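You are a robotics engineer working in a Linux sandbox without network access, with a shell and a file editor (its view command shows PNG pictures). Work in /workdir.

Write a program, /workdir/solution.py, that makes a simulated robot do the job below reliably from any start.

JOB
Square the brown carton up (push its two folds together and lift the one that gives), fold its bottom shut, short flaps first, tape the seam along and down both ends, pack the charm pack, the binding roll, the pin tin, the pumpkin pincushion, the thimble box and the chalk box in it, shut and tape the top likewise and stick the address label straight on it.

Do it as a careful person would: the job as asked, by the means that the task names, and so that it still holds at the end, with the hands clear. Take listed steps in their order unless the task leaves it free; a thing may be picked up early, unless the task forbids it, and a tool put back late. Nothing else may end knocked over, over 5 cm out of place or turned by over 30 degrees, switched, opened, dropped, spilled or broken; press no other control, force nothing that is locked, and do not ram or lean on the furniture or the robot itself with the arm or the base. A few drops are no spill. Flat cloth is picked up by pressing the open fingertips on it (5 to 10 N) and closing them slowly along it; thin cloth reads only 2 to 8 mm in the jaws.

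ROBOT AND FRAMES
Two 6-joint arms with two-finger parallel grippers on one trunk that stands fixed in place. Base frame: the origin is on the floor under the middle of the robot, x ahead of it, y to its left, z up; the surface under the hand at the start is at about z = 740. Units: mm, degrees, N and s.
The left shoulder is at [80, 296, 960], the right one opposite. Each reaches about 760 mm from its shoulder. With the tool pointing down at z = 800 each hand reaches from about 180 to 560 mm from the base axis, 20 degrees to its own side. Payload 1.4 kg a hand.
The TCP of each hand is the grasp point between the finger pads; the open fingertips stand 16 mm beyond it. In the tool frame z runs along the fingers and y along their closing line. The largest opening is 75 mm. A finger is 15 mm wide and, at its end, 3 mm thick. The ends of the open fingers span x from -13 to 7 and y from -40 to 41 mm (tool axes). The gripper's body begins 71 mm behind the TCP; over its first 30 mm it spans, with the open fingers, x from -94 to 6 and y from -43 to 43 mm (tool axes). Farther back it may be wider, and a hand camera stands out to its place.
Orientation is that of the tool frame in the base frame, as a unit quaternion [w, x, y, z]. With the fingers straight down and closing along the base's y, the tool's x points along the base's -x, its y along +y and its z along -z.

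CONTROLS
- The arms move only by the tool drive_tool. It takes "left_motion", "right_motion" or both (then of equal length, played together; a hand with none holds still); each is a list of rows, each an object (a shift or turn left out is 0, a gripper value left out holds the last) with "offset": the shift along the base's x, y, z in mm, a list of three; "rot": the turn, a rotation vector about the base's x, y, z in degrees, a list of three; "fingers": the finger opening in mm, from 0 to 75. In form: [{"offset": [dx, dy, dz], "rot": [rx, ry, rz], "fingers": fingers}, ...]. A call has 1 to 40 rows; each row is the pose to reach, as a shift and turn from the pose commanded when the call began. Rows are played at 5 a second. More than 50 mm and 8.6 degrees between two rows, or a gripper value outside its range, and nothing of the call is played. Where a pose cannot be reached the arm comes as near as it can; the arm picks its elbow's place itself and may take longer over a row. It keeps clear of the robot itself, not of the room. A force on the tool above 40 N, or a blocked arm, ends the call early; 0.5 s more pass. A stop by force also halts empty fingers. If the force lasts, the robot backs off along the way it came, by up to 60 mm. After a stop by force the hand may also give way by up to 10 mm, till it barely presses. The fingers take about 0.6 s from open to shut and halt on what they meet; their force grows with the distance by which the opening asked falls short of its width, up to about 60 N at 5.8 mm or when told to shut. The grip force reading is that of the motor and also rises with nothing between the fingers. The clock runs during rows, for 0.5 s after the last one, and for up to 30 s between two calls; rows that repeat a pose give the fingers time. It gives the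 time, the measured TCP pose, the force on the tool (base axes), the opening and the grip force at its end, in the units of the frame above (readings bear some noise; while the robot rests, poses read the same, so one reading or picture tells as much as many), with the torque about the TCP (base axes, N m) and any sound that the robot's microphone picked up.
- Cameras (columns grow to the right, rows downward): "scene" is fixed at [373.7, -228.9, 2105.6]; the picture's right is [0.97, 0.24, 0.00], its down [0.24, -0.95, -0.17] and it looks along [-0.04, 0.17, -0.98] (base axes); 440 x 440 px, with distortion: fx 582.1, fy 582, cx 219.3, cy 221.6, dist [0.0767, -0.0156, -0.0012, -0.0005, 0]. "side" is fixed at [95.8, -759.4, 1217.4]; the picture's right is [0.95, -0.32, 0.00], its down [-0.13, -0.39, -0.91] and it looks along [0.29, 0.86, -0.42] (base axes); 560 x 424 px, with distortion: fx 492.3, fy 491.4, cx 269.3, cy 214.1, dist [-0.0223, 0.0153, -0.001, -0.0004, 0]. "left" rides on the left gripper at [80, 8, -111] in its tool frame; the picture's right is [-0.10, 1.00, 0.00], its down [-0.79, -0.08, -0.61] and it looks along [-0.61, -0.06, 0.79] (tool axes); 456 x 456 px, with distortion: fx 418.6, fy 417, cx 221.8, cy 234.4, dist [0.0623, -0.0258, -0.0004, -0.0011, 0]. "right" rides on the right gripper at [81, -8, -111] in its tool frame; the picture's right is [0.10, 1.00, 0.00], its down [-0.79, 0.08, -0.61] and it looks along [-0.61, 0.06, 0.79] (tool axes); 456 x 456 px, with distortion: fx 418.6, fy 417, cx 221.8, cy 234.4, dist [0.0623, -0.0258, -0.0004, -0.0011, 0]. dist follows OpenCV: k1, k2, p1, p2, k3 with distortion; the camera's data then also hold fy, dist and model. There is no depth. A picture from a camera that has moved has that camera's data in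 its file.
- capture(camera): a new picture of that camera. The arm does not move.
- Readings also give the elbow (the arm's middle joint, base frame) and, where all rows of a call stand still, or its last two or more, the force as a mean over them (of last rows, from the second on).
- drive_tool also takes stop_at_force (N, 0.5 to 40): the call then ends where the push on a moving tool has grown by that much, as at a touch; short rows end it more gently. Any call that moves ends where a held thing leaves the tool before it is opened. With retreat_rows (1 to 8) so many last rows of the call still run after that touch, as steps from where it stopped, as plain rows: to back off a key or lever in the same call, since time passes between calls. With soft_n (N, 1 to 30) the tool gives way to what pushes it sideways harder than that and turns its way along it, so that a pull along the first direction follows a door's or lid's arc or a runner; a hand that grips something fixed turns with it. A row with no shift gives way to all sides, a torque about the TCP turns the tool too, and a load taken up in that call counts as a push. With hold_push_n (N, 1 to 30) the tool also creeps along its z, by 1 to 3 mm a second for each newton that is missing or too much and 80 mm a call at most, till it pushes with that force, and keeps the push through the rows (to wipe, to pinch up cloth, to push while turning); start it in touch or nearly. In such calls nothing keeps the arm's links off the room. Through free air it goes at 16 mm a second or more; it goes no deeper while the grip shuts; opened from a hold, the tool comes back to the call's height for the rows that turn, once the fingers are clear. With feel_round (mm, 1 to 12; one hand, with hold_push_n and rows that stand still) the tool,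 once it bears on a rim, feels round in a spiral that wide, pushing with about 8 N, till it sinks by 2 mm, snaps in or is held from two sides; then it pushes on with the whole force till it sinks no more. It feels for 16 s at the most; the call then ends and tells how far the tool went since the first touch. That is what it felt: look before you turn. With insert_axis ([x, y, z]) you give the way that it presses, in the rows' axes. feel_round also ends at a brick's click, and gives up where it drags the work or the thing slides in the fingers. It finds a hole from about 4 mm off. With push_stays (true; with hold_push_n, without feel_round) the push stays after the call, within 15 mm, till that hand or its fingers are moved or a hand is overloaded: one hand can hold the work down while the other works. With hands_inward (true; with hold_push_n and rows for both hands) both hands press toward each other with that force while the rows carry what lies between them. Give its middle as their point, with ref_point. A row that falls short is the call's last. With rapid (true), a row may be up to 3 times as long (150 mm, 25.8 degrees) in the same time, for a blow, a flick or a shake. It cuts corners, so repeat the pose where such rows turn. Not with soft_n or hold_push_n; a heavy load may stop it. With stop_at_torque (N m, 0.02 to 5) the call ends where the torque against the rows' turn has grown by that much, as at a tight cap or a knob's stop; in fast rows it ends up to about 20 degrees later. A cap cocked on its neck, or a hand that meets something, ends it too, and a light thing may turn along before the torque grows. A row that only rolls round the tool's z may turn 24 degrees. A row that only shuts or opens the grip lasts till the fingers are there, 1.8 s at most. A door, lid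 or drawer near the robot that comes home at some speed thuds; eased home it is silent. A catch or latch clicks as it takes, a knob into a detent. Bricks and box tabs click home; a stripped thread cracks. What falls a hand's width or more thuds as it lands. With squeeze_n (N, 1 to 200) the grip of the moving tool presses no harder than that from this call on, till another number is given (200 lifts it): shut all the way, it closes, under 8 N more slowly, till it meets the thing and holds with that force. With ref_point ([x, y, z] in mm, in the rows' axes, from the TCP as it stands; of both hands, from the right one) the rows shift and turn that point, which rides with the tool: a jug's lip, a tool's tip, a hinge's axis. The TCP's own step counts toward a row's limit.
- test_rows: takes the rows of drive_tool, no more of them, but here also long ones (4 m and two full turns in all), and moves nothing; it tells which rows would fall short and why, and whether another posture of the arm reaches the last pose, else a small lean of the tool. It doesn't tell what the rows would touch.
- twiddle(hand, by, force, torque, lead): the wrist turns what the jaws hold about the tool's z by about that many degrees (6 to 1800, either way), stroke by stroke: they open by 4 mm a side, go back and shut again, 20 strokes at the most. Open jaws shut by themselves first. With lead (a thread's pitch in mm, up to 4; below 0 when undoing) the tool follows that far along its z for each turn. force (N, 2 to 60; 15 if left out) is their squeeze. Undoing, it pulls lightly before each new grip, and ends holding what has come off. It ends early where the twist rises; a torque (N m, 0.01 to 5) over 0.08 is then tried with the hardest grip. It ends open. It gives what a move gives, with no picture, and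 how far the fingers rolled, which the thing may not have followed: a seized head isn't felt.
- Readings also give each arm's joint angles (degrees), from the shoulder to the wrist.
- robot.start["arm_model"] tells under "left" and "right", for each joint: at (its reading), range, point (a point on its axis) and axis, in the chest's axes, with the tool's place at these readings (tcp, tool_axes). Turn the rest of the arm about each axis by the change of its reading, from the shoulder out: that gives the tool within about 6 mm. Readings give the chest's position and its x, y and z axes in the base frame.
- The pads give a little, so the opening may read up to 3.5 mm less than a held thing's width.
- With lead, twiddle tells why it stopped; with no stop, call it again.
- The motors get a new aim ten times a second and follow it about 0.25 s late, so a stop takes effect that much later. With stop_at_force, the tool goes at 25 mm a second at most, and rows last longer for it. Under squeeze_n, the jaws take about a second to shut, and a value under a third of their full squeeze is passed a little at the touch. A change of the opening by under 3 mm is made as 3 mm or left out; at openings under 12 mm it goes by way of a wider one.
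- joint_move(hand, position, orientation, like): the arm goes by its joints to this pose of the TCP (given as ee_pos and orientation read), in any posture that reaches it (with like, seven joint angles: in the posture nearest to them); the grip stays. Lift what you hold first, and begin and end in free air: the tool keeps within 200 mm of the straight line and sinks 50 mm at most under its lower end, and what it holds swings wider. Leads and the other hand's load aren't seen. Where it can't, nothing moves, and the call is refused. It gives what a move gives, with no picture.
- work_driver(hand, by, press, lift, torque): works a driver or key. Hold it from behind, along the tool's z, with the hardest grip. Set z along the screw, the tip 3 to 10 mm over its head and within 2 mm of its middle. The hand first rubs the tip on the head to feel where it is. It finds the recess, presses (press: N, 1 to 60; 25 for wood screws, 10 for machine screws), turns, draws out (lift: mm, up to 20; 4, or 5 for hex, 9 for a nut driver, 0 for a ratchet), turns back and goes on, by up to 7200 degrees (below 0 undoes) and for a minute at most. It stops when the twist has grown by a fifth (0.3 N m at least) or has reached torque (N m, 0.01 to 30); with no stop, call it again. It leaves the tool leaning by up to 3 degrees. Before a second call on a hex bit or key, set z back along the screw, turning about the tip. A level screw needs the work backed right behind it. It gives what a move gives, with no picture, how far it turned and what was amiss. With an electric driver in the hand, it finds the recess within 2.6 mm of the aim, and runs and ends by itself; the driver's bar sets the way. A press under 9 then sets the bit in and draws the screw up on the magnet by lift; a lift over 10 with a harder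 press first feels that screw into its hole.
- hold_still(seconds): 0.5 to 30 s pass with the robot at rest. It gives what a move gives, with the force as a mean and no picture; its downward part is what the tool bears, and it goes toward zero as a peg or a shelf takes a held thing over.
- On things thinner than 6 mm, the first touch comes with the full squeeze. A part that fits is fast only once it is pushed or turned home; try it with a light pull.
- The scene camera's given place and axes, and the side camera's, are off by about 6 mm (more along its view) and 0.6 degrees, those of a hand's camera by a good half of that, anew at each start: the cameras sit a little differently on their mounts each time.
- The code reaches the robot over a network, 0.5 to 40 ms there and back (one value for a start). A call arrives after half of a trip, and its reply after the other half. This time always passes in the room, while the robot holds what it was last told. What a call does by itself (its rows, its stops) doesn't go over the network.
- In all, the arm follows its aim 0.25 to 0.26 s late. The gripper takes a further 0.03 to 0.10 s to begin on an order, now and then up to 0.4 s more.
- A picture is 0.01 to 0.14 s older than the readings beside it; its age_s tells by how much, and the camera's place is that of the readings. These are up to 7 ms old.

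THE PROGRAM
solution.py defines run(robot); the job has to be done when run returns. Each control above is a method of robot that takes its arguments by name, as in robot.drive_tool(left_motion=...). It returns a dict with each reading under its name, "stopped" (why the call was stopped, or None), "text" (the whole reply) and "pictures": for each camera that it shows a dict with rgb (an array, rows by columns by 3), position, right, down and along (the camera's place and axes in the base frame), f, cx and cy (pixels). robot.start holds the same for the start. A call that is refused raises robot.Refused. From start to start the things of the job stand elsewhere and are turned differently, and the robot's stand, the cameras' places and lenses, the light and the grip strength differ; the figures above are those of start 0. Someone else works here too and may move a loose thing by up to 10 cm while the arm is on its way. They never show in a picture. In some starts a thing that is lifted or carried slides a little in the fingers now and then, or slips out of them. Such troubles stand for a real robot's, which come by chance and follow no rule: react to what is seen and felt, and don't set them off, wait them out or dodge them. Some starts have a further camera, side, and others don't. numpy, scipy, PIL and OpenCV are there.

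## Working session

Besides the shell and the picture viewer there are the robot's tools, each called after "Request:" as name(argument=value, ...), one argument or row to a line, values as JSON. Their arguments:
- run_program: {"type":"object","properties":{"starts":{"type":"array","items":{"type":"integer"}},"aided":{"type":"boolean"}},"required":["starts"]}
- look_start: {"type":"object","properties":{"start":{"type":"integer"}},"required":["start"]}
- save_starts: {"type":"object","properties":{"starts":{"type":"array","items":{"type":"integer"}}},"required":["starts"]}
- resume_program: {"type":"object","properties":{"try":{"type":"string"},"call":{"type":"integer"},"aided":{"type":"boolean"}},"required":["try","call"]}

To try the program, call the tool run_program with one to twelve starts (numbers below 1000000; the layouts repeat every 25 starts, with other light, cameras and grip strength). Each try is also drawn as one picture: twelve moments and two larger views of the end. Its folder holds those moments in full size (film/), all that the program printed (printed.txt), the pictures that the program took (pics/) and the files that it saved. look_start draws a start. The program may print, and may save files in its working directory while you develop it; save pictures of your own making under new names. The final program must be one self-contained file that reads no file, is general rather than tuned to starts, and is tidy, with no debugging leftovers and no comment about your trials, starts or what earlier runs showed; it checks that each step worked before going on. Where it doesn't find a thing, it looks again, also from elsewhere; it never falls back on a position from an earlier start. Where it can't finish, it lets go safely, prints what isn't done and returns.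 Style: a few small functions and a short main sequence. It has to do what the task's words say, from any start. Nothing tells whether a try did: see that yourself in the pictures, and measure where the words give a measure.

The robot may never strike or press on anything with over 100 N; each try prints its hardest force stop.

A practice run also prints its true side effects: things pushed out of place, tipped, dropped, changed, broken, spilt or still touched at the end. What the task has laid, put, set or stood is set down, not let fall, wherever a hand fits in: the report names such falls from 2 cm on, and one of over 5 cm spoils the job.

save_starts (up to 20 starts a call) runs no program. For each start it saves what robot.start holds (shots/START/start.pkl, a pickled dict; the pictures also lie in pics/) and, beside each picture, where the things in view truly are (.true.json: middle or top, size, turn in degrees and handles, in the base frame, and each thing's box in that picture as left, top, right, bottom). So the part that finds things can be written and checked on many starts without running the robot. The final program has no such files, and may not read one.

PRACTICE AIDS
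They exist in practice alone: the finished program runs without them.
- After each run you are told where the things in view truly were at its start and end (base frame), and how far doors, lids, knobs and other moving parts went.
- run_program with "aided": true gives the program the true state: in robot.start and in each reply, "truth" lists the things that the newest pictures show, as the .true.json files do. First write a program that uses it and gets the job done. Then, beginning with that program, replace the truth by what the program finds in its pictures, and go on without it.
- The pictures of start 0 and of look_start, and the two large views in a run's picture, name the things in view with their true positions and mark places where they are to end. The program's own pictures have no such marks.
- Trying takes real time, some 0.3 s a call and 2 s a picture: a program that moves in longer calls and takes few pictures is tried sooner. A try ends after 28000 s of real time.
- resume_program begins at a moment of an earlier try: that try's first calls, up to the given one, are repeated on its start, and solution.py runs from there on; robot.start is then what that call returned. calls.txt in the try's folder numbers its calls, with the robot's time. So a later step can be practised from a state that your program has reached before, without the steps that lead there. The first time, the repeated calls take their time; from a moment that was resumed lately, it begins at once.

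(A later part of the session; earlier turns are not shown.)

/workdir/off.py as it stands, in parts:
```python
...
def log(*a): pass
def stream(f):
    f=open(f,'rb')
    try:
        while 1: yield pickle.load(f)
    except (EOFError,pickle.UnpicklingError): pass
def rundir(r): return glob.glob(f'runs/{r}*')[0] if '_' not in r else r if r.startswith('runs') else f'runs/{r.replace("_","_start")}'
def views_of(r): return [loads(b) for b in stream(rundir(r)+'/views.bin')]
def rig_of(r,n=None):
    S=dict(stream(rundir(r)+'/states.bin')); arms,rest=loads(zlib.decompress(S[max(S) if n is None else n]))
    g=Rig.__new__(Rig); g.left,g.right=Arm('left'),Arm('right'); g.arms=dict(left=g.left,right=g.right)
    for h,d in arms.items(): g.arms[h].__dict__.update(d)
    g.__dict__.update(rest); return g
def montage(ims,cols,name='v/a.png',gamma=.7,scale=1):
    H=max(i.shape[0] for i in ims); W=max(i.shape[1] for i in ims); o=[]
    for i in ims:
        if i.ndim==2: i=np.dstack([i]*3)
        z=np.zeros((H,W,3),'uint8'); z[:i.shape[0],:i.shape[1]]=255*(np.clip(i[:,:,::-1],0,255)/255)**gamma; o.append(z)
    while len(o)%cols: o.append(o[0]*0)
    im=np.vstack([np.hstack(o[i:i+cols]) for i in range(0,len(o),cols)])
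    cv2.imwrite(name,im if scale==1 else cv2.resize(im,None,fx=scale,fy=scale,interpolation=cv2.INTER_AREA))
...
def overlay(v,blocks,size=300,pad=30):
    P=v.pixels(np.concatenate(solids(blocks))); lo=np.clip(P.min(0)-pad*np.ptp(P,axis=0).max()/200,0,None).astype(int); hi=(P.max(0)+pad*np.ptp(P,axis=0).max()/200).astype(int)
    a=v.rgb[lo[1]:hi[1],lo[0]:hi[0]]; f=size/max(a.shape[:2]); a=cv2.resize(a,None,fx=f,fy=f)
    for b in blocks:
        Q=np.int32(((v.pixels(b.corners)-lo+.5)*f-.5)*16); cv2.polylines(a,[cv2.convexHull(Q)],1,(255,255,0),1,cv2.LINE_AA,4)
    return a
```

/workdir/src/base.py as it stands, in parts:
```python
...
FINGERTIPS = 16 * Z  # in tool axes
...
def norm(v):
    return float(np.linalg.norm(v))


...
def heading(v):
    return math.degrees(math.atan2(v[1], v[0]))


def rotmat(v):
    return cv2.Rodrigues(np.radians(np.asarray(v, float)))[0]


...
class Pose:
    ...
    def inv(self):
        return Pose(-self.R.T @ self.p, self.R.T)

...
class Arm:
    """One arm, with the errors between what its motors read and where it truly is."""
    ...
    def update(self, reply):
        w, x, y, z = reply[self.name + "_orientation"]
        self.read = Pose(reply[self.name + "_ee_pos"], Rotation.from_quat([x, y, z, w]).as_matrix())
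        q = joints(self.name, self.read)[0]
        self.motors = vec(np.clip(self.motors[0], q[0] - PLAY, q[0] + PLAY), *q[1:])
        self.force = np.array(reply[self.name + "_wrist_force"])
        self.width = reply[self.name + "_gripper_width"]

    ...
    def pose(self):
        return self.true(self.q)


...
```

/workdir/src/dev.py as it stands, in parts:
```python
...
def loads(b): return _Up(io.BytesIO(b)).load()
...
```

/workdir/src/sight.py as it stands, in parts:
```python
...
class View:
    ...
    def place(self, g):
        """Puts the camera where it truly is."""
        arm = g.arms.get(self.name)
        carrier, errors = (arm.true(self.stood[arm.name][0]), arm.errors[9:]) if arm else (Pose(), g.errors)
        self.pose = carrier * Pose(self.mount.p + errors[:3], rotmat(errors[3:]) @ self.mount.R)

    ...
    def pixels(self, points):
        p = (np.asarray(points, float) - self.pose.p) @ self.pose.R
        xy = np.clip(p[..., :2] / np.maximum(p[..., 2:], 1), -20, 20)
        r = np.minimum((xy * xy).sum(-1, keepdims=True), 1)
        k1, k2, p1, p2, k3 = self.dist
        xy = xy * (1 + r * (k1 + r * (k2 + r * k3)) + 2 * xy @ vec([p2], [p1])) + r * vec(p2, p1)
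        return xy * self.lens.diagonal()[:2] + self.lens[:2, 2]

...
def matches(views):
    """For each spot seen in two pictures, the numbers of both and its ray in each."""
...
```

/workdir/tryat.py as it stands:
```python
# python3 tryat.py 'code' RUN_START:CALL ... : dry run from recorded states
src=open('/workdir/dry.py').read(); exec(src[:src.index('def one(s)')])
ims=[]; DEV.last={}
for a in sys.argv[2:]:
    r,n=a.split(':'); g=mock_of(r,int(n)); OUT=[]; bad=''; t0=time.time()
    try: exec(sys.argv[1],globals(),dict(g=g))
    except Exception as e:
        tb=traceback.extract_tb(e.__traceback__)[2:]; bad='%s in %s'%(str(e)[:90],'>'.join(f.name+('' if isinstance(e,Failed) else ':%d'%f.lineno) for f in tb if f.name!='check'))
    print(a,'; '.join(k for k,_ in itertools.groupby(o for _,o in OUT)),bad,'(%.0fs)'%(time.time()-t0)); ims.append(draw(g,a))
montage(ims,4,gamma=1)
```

View /workdir/runs/095_start130/film.png

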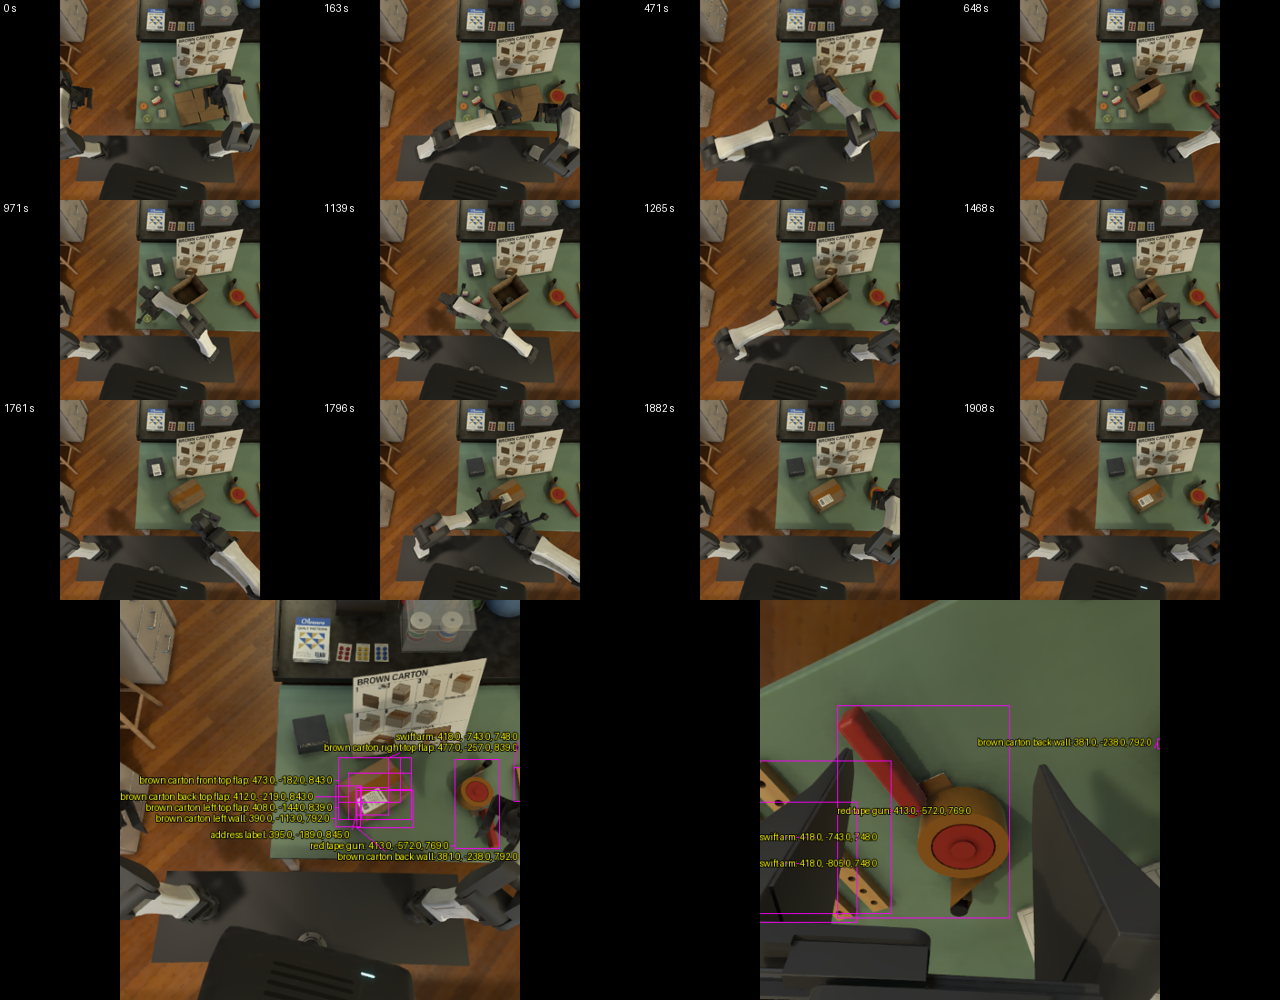

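```bash
cd /workdir; python3 - <<'E'
import re,glob,numpy as np
for k in '13':
  d=[]
  for f in glob.glob('/workdir/runs/09[45]_*/log.txt'):
    st=None
    for l in open(f):
        if l.startswith('STEP'): st=l.split()[2:]
        m=re.search(r"\['([-\d.]+)', '([-\d.]+)'\]",l)
        if m and st==['fold_short_flap',k]: d.append(round(100*(float(m[1])-float(m[2]))))
  print(k,sorted(d))
E
awk '/STEP.*open_flat/{f=1} /STEP.*square_up/{exit} f' runs/095_start131/log.txt | grep -E "^squaring|took|track|TROU|^shift" | cut -c1-48 | uniq | tr '\n' ';' | cut -c1-1900; echo; grep -B1 -A3 "TROUBLE" runs/095_start134/log.txt | cut -c1-150; grep -B1 -A3 "TROUBLE the left" runs/095_start135/log.txt | cut -c1-150; grep -B7 "TROUBLE there is no" runs/095_start129/log.txt | cut -c1-100
python3 tryat.py '
p=rolling(g.carton.rim,-140,-20,42); print(g.spot.p,g.carton.rim.p,heading(g.carton.rim.R[:,0]),joints("right",p),g.right.margin(p),{n:round(gap(g.right,p,22,b)) for n,b in g.things.items()})' 095_136:818 | cut -c1-500; python3 - <<'E'
exec(open('/workdir/off.py').read())
ims=[]
for r,n,name in(('095_135',556,'thimble box'),('095_129',92,'chalk box')):
    V=views_of(r); g=rig_of(r,n-6)
    i=[k for k,v in enumerate(V) if v.name=='scene' and v.n>n-8][0]
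    for v in V[i:i+2]:
        a=v.rgb.copy()
        for b in g.things['clutter']+g.things[name]: cv2.polylines(a,[cv2.convexHull(np.int32(v.pixels(b.corners)))],1,(255,255,0),1)
        ims.append(a)
V=[v for v in views_of('095_133') if 236<v.n<=245]; g=rig_of('095_133',246)
for v in V: ims.append(overlay(v,g.things['carton'],440,80))
ims.append(cv2.imread('v/a.png')[:,:340,::-1])
montage(ims,4)
E
```

```text
1 [2, 3, 4, 4, 4, 5, 5, 5, 5, 5, 6, 6, 6, 6, 6, 6, 6, 6, 6, 6, 7, 7, 7, 7, 7, 8, 8, 9, 9, 9, 10, 11]
3 [-1, 0, 0, 1, 1, 1, 1, 1, 1, 1, 1, 1, 2, 2, 2, 2, 2, 3, 3, 3, 3, 3, 4, 4, 4, 4, 5, 5, 5, 5, 6, 7]
squaring [0. 0.] 0.0 0 10.7;shift thimb l [364. 156.] 12.0;#80 took thimble box carton[452 -112 742] y-84 t;shift pumpk r [388. 252.] -10.7;squaring [0. 0.] 0.0 -30 11.4;shift pumpk r [388. 252.] -10.7;#115 track [464. -177. 746.] yaw 6 err [1.8 1.8 ;squaring [0. 0.] 0.0 -30 11.4;shift pumpk r [388. 252.] -10.7;#146 track [471. -179. 745.] yaw 6 err [2.1 0.8 ;squaring [0. 0.] 0.0 -30 11.4;shift pumpk r [388. 252.] -10.7;#177 track [478. -177. 746.] yaw 4 err [2.1 1.3 ;squaring [0. 0.] 0.0 -30 11.4;shift pumpk r [388. 252.] -10.7;#208 track [483. -177. 746.] yaw 4 err [1.8 0.9 ;squaring [0. 0.] 0.0 -30 11.4;shift pumpk r [388. 252.] -10.7;#239 track [487. -175. 746.] yaw 4 err [2.2 0.7 ;squaring [0. 0.] 0.0 -30 11.4;shift pumpk r [388. 252.] -10.7;#270 track [493. -174. 746.] yaw 3 err [2.2 1.4 ;squaring [0. 0.] 0.0 -30 11.4;shift pumpk r [388. 252.] -10.7;#301 track [502. -174. 746.] yaw 1 err [2. 1. -1;squaring [0. 0.] 0.0 -30 11.4;shift pumpk r [388. 252.] -10.7;#332 track [506. -172. 746.] yaw 0 err [1.9 0.9 ;TROUBLE the carton does not open;#349 track [507. -172. 746.] yaw 0 err [2.6 0.8 ;squaring [0. 0.] 0.0 -30 10.4;shift charm l [388. 252.] 12.0;#364 took charm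 pack ;shift pumpk r [460. 252.] -10.7;squaring [0. 0.] 0.0 -30 11.4;shift pumpk r [460. 252.] -10.7;#399 track [511. -170. 746.] yaw 0 err [2.1 1.1 ;squaring [0. 0.] 0.0 -30 11.4;shift pumpk r [460. 252.] -10.7;#430 track [515. -168. 746.] yaw -0 err [1.7 0.8;squaring [0. 0.] 0.0 -30 11.4;shift pumpk r [460. 252.] -10.7;#461 track [517. -155. 786.] yaw 1 err [1.6 -0.1;

bring back 3.8 5.2 left 2 -82.0 14.3
TROUBLE the flap is not in the fingers
#301 track [435. -224. 861.] yaw 37 err [-4.9 6.6 0. ] -0.6 skew -1 flaps [51. 72. 47. 72.] ['0.54'] carton[383 -275 861] y-52 t90 BB=45
STEP 301 tape
bring back 33.6 3.4 left 2 -82.0 12.7
bring back 8.9 5.1 left 2 -82.0 10.2
TROUBLE the left hand cannot get to [387. -113. 973.]
#308 track [436. -197. 861.] yaw 29 err [-2.3 -6.2 0. ] 0.2 skew -1 flaps [49. 72. 49. 72.] ['0.57'] 
STEP 308 tape
gun [456.3 -495.4 40.4] 0.49 0.46
shift charm l [292. 12.] 12.0
charm pack [344.1 219.6 1.6] 0.52 0.66
shift charm l [292. 12.] 12.0
#488 took charm pack 
charm pack [291.7 11.1 0.6] 0.74 0.55
#502 took charm pack LB=89
charm pack [303.9 -58.9 0.6] 0.72 0.49
TROUBLE there is no room to grasp the charm pack
[ 444. -192.  740.] [ 437.6 -199.6  844. ] 32.40842488336123 (array([-33.6,  43.2,  91.4, -25.7,  23.4,  25. ]), np.float64(21.44065727119939)) 19.68117946494875 {'clutter': -13, 'carton': 29, 'label': 47, 'charm pack': 47, 'binding roll': 47, 'pin tin': 47, 'pumpkin pincushion': 47, 'thimble box': 47, 'chalk box': 39}
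095_136:818   (0s)
```

View /workdir/v/a.png

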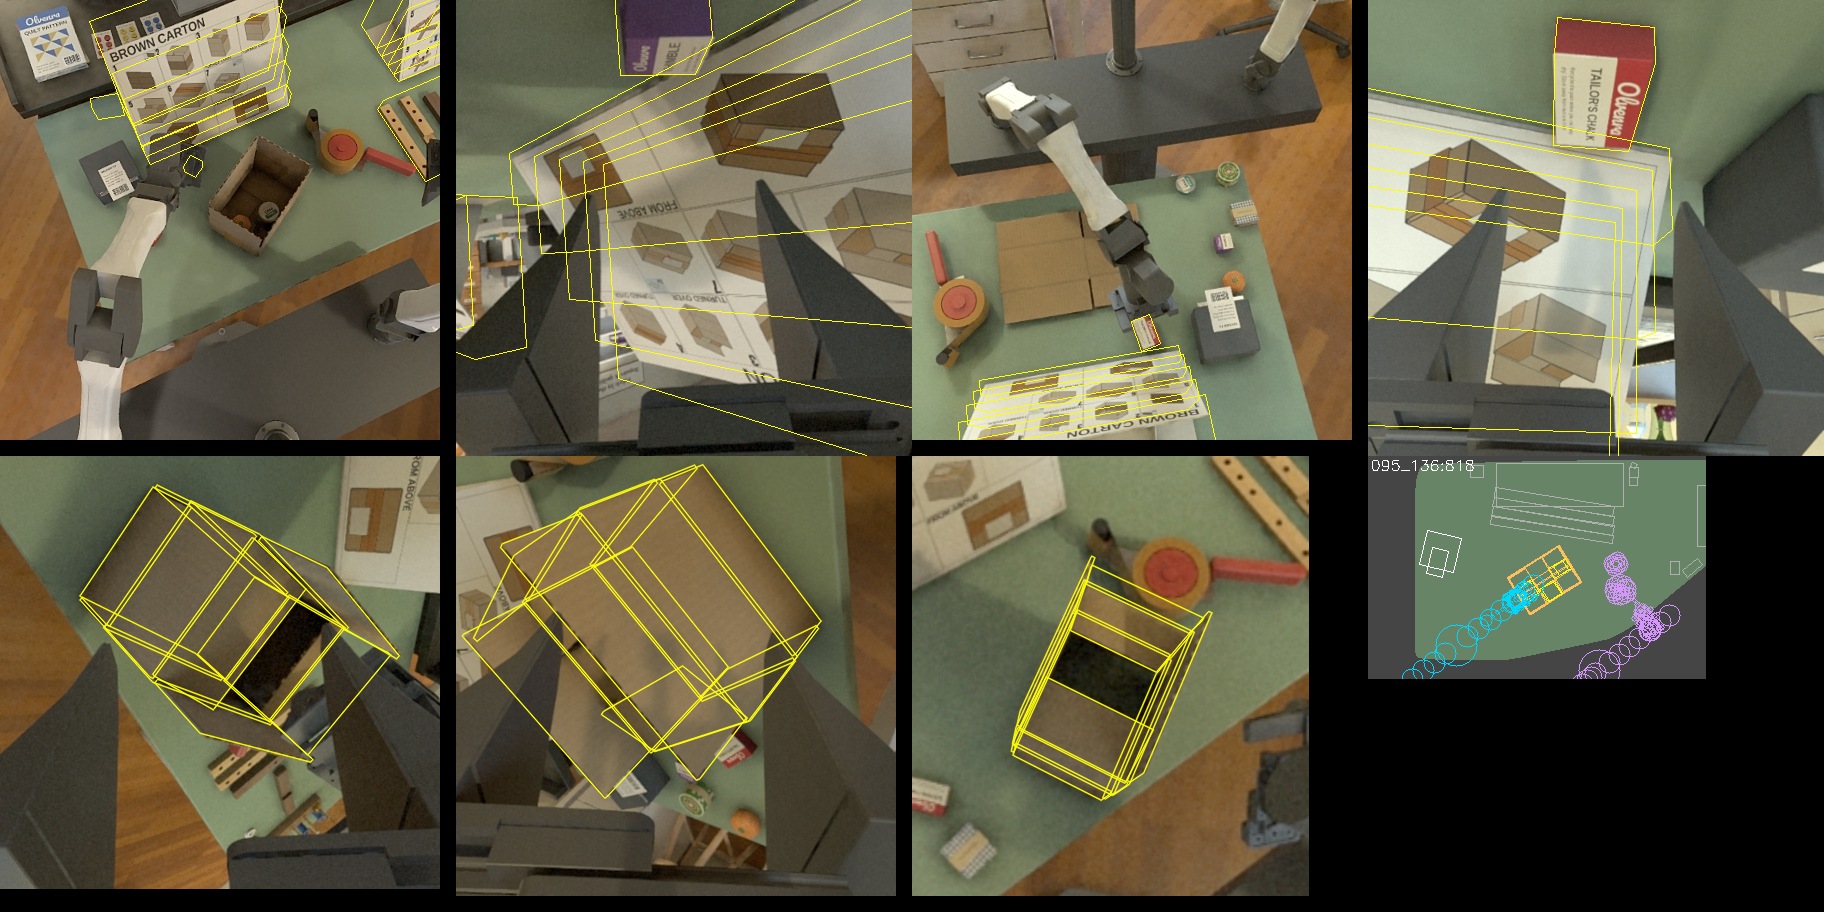

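```bash
cd /workdir && python3 tryat.py '
p=rolling(g.carton.rim,-140,-20,42); P,r=arm_balls(g.right,p,22)
for b in g.things["clutter"]:
    d=distances(P,[b])-r
    if d.min()<10: print(b.pose.p,b.half*2,heading(b.pose.R[:,0]),d.argmin(),len(d),P[d.argmin()],r[d.argmin()])' 095_136:818 | cut -c1-200; awk '/STEP.*open_flat/{f=1} /STEP.*square_up/{exit} f' runs/095_start131/log.txt | grep -E "at folds|pushed|lifted| a[0-9]" | head -12 | cut -c1-80 | tr '\n' ';'; echo; cat st | head -20; grep -h "^#[0-9]* track" runs/095_*/log.txt | grep -oE "flaps \[90. 90. 90. 90.\] \['[0-9.]+', '[0-9.]+'\]" | grep -oE "'[0-9.]+', '[0-9.]+'" | tr -d "'" | tr '\n' ';'; for s in 094_start{113..124} 095_start{125..136}; do echo -n "$(grep -c 'at folds' runs/$s/log.txt) "; done; ./px 150 30 350 280 0.9 4 095_131:100-150@side 095_134:270-302 095_129:497-506 >/dev/null
```

```text
[ 639.1 -228.9  796. ] [417.6  33.8 112. ] 80.90972137451172 90 102 [ 574.7 -437.5  846.6] 29.0
095_136:818   (0s)
#104 at folds ;#106 pushed carton[453 -110 743] y-84 t1;#107 lifted ;#108 a30 ;#109 a90 ;#110 a50 ;#135 at folds ;#137 pushed carton[455 -110 742] y-84 t0;#138 lifted ;#139 a30 ;#140 a90 ;#141 a50 ;
#!/usr/bin/env python3
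# st RUN from to [step]: working points, lags, pushes and forces in the rim frame
exec(open('/workdir/off.py').read())
a=sys.argv
for n in range(int(a[2]),int(a[3])+1,int((a+[1])[4])):
    g=rig_of(a[1],n); r=g.carton.rim
    print(n,' | '.join(re.sub(r'\[ ','[',re.sub(' +',' ','%s e%s P%s F%s w%d'%(*[np.round(v).astype(int) for v in(r.inv()*(m.pose*m.point),-m.lag@r.R,m.push@r.R,m.force@r.R)],m.width))) for m in g.arms.values() if not m.idle))
0.60, 0.48;0.64, 0.53;0.64, 0.54;0.64, 0.56;0.60, 0.50;0.58, 0.47;0.65, 0.57;0.64, 0.56;0.62, 0.54;0.64, 0.59;0.58, 0.47;0.55, 0.46;0.63, 0.54;0.65, 0.59;0.64, 0.57;0.58, 0.51;0.56, 0.48;0.60, 0.49;0.62, 0.52;0.63, 0.56;3 1 1 1 1 1 1 1 1  1 1 1 1 1 3 1 1 11 1 1 1 1 1 grep: runs/094_start122/log.txt: No such file or directory
```

View /workdir/v/a.png

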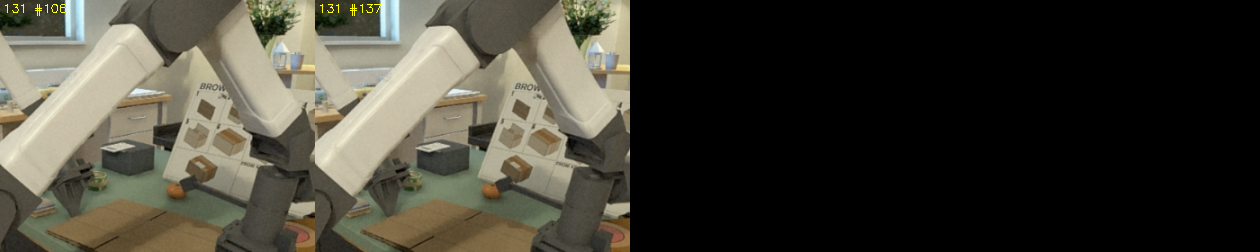

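```bash
cd /workdir && cat > folds.py <<'E'
exec(open('/workdir/off.py').read())
for r in sys.argv[1:]:
    L=open(rundir(r)+'/log.txt').read().split('\n'); S=dict(stream(rundir(r)+'/states.bin'))
    def at(n):
        arms,rest=loads(zlib.decompress(S[n])); A={}
        for h,d in arms.items(): A[h]=Arm(h); A[h].__dict__.update(d)
        return A,rest
    for i,l in enumerate(L):
        if 'at folds' in l:
            ns=[int(x.split()[0][1:]) for x in L[i:i+12] if re.search('at folds|pushed|lifted| a30',x)][:4]
            ok=[x for x in L[i:] if ' track ' in x][0]; ok=int(re.search(r'skew (-?\d+)',ok)[1])
            o=[]
            for n in ns:
                A,rest=at(n); f=rest['frames']['carton']
                o.append(' '.join('%d'%v for v in np.round(f.inv()*(A['left'].pose*FINGERTIPS))[1:]) +' /'+' '.join('%d'%v for v in np.round(f.inv()*(A['right'].pose*FINGERTIPS))))
            print(r[4:],np.round(f.p[:2]).astype(int),'%d'%heading(f.R[:,0]),' | '.join(o),ok)
E
python3 folds.py 095_131 095_128 094_113 095_1{25,26,27,29,30,32,33,34,35,36}; grep -E "^carton" runs/095_start131/log.txt | sed -n '3,4p'
```

```text
131 [ 463 -183] 6 183 2 /-31 -178 6 | 175 2 /-31 -177 7 | 175 2 /-31 -176 35 | 175 3 /-27 -167 77 -87
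131 [ 465 -181] 6 183 3 /-30 -180 4 | 175 2 /-30 -178 4 | 175 2 /-32 -176 35 | 174 3 /-29 -168 76 -87
131 [ 471 -182] 5 183 4 /-32 -177 6 | 177 3 /-31 -176 8 | 177 2 /-31 -174 35 | 176 3 /-29 -166 76 -87
131 [ 479 -180] 4 182 3 /-29 -183 4 | 174 2 /-31 -179 3 | 174 2 /-31 -177 35 | 173 3 /-29 -168 77 -87
131 [ 484 -180] 3 183 3 /-32 -178 5 | 176 2 /-33 -177 5 | 176 2 /-33 -175 33 | 175 3 /-30 -167 76 -87
131 [ 488 -178] 3 182 3 /-30 -178 5 | 176 2 /-31 -176 4 | 176 2 /-31 -174 35 | 176 3 /-29 -166 77 -87
131 [ 494 -178] 3 183 3 /-31 -179 7 | 176 2 /-32 -176 7 | 176 2 /-33 -175 35 | 175 3 /-28 -166 76 -87
131 [ 503 -176] 1 183 3 /-30 -183 4 | 173 2 /-31 -179 2 | 173 2 /-31 -177 35 | 173 3 /-28 -168 76 -87
131 [ 507 -175] 0 182 2 /-31 -178 6 | 177 1 /-31 -174 7 | 177 1 /-31 -173 37 | 175 2 /-26 -165 78 -87
131 [ 511 -173] 0 181 3 /-31 -179 4 | 176 2 /-30 -176 5 | 176 2 /-31 -174 35 | 175 3 /-30 -165 78 -87
131 [ 516 -171] 0 181 3 /-31 -178 9 | 175 2 /-30 -176 10 | 175 2 /-31 -172 39 | 174 3 /-27 -164 77 -52
128 [ 491 -247] 0 180 5 /-34 -178 2 | 172 3 /-34 -173 5 | 172 3 /-35 -170 37 | 173 4 /-31 -162 76 -88
128 [ 499 -241] 0 181 4 /-31 -179 3 | 172 3 /-33 -173 3 | 172 3 /-34 -170 35 | 173 4 /-30 -161 77 -88
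128 [ 461 -239] -2 182 4 /-2 -178 7 | 173 3 /-5 -172 8 | 173 2 /-8 -166 39 | 173 3 /2 -159 78 -55
113 [ 398 -114] -2 181 5 /-1 -178 7 | 176 2 /0 -175 7 | 176 2 /-2 -174 36 | 174 4 /2 -166 75 -86
113 [ 406 -110] -1 181 5 /-31 -181 6 | 175 3 /-32 -177 4 | 175 3 /-32 -175 36 | 173 4 /-30 -167 75 -86
113 [ 415 -104] -2 181 5 /-30 -178 10 | 176 3 /-32 -176 9 | 176 3 /-30 -172 36 | 174 4 /-26 -164 77 -53
125 [351 -92] 0 180 6 /-30 -179 7 | 176 4 /-26 -176 9 | 176 4 /-22 -172 41 | 174 6 /-26 -161 77 -52
126 [401 -66] 9 182 3 /-2 -178 6 | 176 1 /-2 -177 6 | 176 1 /-2 -173 38 | 173 3 /3 -164 77 -54
127 [ 452 -244] 0 182 6 /-3 -178 4 | 172 6 /-2 -171 6 | 172 6 /-4 -165 40 | 171 7 /1 -158 77 -55
129 [ 388 -193] 0 181 4 /-32 -177 5 | 173 2 /-34 -174 7 | 173 2 /-35 -169 38 | 173 3 /-28 -159 78 -52
130 [ 393 -315] -4 182 5 /-33 -177 4 | 170 3 /-35 -171 7 | 170 3 /-36 -167 39 | 170 5 /-28 -159 78 -55
132 [340 -84] 0 181 3 /-30 -177 7 | 174 1 /-34 -176 7 | 174 1 /-34 -171 36 | 174 3 /-29 -162 76 -53
133 [ 389 -202] -4 181 6 /-31 -179 5 | 174 4 /-32 -172 9 | 174 4 /-34 -166 40 | 173 6 /-27 -157 78 -55
134 [ 363 -271] -8 183 6 /-2 -178 6 | 173 5 /-9 -172 7 | 173 5 /-10 -168 37 | 174 6 /-1 -158 78 -56
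135 [ 408 -226] 0 182 3 /-31 -178 5 | 176 1 /-33 -173 6 | 176 1 /-33 -168 39 | 175 2 /-30 -159 77 -54
136 [ 364 -205] -3 183 3 /-32 -179 6 | 171 3 /-39 -173 6 | 171 3 /-37 -168 38 | 171 3 /-29 -160 76 -53
carton [463.6 -182.8 6.7] 0.80 0.47
carton [463.5 -182.6 6.6] 0.80 0.47
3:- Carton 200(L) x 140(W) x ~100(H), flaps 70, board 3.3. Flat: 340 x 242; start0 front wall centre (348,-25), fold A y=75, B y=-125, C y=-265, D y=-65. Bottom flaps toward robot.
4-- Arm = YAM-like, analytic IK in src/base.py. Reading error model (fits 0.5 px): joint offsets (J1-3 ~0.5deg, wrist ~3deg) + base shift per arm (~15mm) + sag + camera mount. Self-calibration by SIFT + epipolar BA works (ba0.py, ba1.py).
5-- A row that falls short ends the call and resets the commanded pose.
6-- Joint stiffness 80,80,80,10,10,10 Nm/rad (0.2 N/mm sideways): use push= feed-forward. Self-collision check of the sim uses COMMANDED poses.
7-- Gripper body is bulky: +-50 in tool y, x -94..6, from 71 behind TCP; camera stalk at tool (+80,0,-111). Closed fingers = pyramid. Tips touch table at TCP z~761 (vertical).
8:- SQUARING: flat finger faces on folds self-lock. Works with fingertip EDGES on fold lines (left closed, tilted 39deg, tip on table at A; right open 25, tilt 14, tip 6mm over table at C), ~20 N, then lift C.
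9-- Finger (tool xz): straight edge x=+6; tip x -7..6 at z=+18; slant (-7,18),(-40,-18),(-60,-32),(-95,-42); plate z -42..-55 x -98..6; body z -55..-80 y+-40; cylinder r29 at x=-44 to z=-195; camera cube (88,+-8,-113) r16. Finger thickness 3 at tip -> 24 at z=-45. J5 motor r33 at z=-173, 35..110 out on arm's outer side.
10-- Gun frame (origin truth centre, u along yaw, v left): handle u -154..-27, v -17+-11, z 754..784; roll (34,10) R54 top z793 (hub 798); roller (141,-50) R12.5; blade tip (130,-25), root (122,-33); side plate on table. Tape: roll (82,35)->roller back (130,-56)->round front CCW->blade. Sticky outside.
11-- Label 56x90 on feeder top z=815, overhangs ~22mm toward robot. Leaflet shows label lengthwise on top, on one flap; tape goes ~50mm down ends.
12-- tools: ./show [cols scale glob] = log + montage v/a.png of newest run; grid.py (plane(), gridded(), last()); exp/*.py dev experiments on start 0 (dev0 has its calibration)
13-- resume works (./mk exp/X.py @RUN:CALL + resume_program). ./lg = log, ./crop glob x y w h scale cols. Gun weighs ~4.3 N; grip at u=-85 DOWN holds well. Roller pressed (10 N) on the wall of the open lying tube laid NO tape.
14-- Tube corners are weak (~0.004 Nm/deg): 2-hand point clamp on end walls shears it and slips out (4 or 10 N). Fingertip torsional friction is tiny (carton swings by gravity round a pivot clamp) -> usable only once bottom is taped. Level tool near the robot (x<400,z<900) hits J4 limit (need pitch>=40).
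--
--
37:- PLAN: calibrate -> occupancy map -> 2-hand drag of flat -> square -> stand up -> fold -> tape -> clamp quarter roll -> flap stand-up -> pack by RIGHT (left relays; ends + crosswise middle; fingers span too wide for side by side) -> fold -> tape -> label.
38-- NEW dev setup: src/{base,plan,sight,things,carton,tape,goods,main}.py + dev.py; ./mk [exp] [@RUN_START:CALL]; ./mk final strips log/state/side lines. off.py = offline (views_of, rig_of, montage). Run 057_{0,1,3,7,15,22} = survey views. J1 has 0.1 deg play. Log-chroma (R/G,B/G) is shadow-free and uniform.
39-- ALWAYS dry-run with mock.py before run_program (a 12-start call costs 20k tokens). check() for verifications.
40-- pl6/pl7: work spot x 360-480, y -100..-250 (best 410,-170), rim yaw = heading(left shoulder - spot) - 96; gun grip lean beta 10, start theta 40, theta -58 before left re-holds at (55,75).
41-- mock.layout(s) = synthetic rig for layout s (v/layouts.pkl), draw(g). Run 059_{1,18} = calibrated+touch (resume at last call; g.frames).
```

```bash
cd /workdir && python3 tryat.py '
c=g.carton
for lean in (66,74):
    p=c.flap(2,c.flaps[2])*Pose(42*Z)*pinching(c,2,-82,c.leaning(-90,lean)); print(p.p,g.left.margin(p),{n:round(gap(g.left,p,45,b)) for n,b in g.things.items() if n in("carton","label")}, between(arm_balls(g.left,p,45),arm_balls(g.right,g.right.pose,75)), g.right.idle, g.right.goal.p,g.left.goal.p)
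bring_back(g)' 095_135:290 | cut -c1-300; cat > /tmp/b.py <<'E'
exec(open('/workdir/off.py').read())
for r in ('095_135','095_136','095_129','095_126'):
    V=views_of(r)[:17]; g=rig_of(r,70)
    for v in V: v.place(g)
    numbers,rays=matches(V)
    p, R = (np.array(a)[numbers] for a in zip(*((v.pose.p, v.pose.R) for v in V)))
    d=np.einsum("nkij,nkj->nki", R, rays); n=np.cross(d[:,0],d[:,1]); s=np.linalg.norm(n,axis=1)
    t=(np.cross(p[:,1]-p[:,0],d[:,1])*n).sum(1)/s**2; P=p[:,0]+d[:,0]*t[:,None]; ok=(np.abs(((p[:,1]-p[:,0])*n).sum(1))/s<1.5)&(s>.25)
    for b in g.things['clutter']:
        if b.half[2]==28 and b.half.max()>80:
            R0=b.pose.R if b.half[1]>b.half[0] else b.pose.R@rotmat(90*Z); R0=R0 if R0[0,0]>0 else R0@rotmat(180*Z)
            Q=(P[ok]-b.pose.p+28*Z)@R0; Q=Q[(abs(Q[:,1])<b.half.max()-10)&(Q[:,2]>15)&(Q[:,0]>-30)&(Q[:,0]<200)]
            if len(Q)>8: c=np.polyfit(Q[:,2],Q[:,0],1); print(r,np.round(b.pose.p[:2]),b.half*2,len(Q),'lean %.1f foot %.1f top %.0f res %.1f'%(np.degrees(np.arctan(c[0])),c[1],Q[:,2].max(),np.std(np.polyval(c,Q[:,2])-Q[:,0])))
E
python3 /tmp/b.py
```

```text
[ 389.  -112.4  974.2] 35.82555503447401 {'carton': -3, 'label': 198} 145.27066947171872 True [ 260.9 -272.6 1036. ] [ 301.     0.3 1057.4]
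[ 387.2 -112.5  972.8] 40.13999527939417 {'carton': -5, 'label': 184} 142.06542059174714 True [ 260.9 -272.6 1036. ] [ 301.     0.3 1057.4]
095_135:290 bring back 9 5 left 2 -82 10  (0s)
095_135 [ 680. -210.] [ 29.3 420.5  56. ] 732 lean 30.7 foot -13.5 top 252 res 4.1
095_136 [ 610. -226.] [418.2  29.9  56. ] 694 lean 31.1 foot -14.3 top 245 res 3.3
095_129 [ 642. -204.] [416.  28.  56.] 803 lean 30.9 foot -13.4 top 245 res 3.1
095_126 [ 741. -176.] [421.2  28.8  56. ] 633 lean 30.6 foot -12.4 top 249 res 3.4
```

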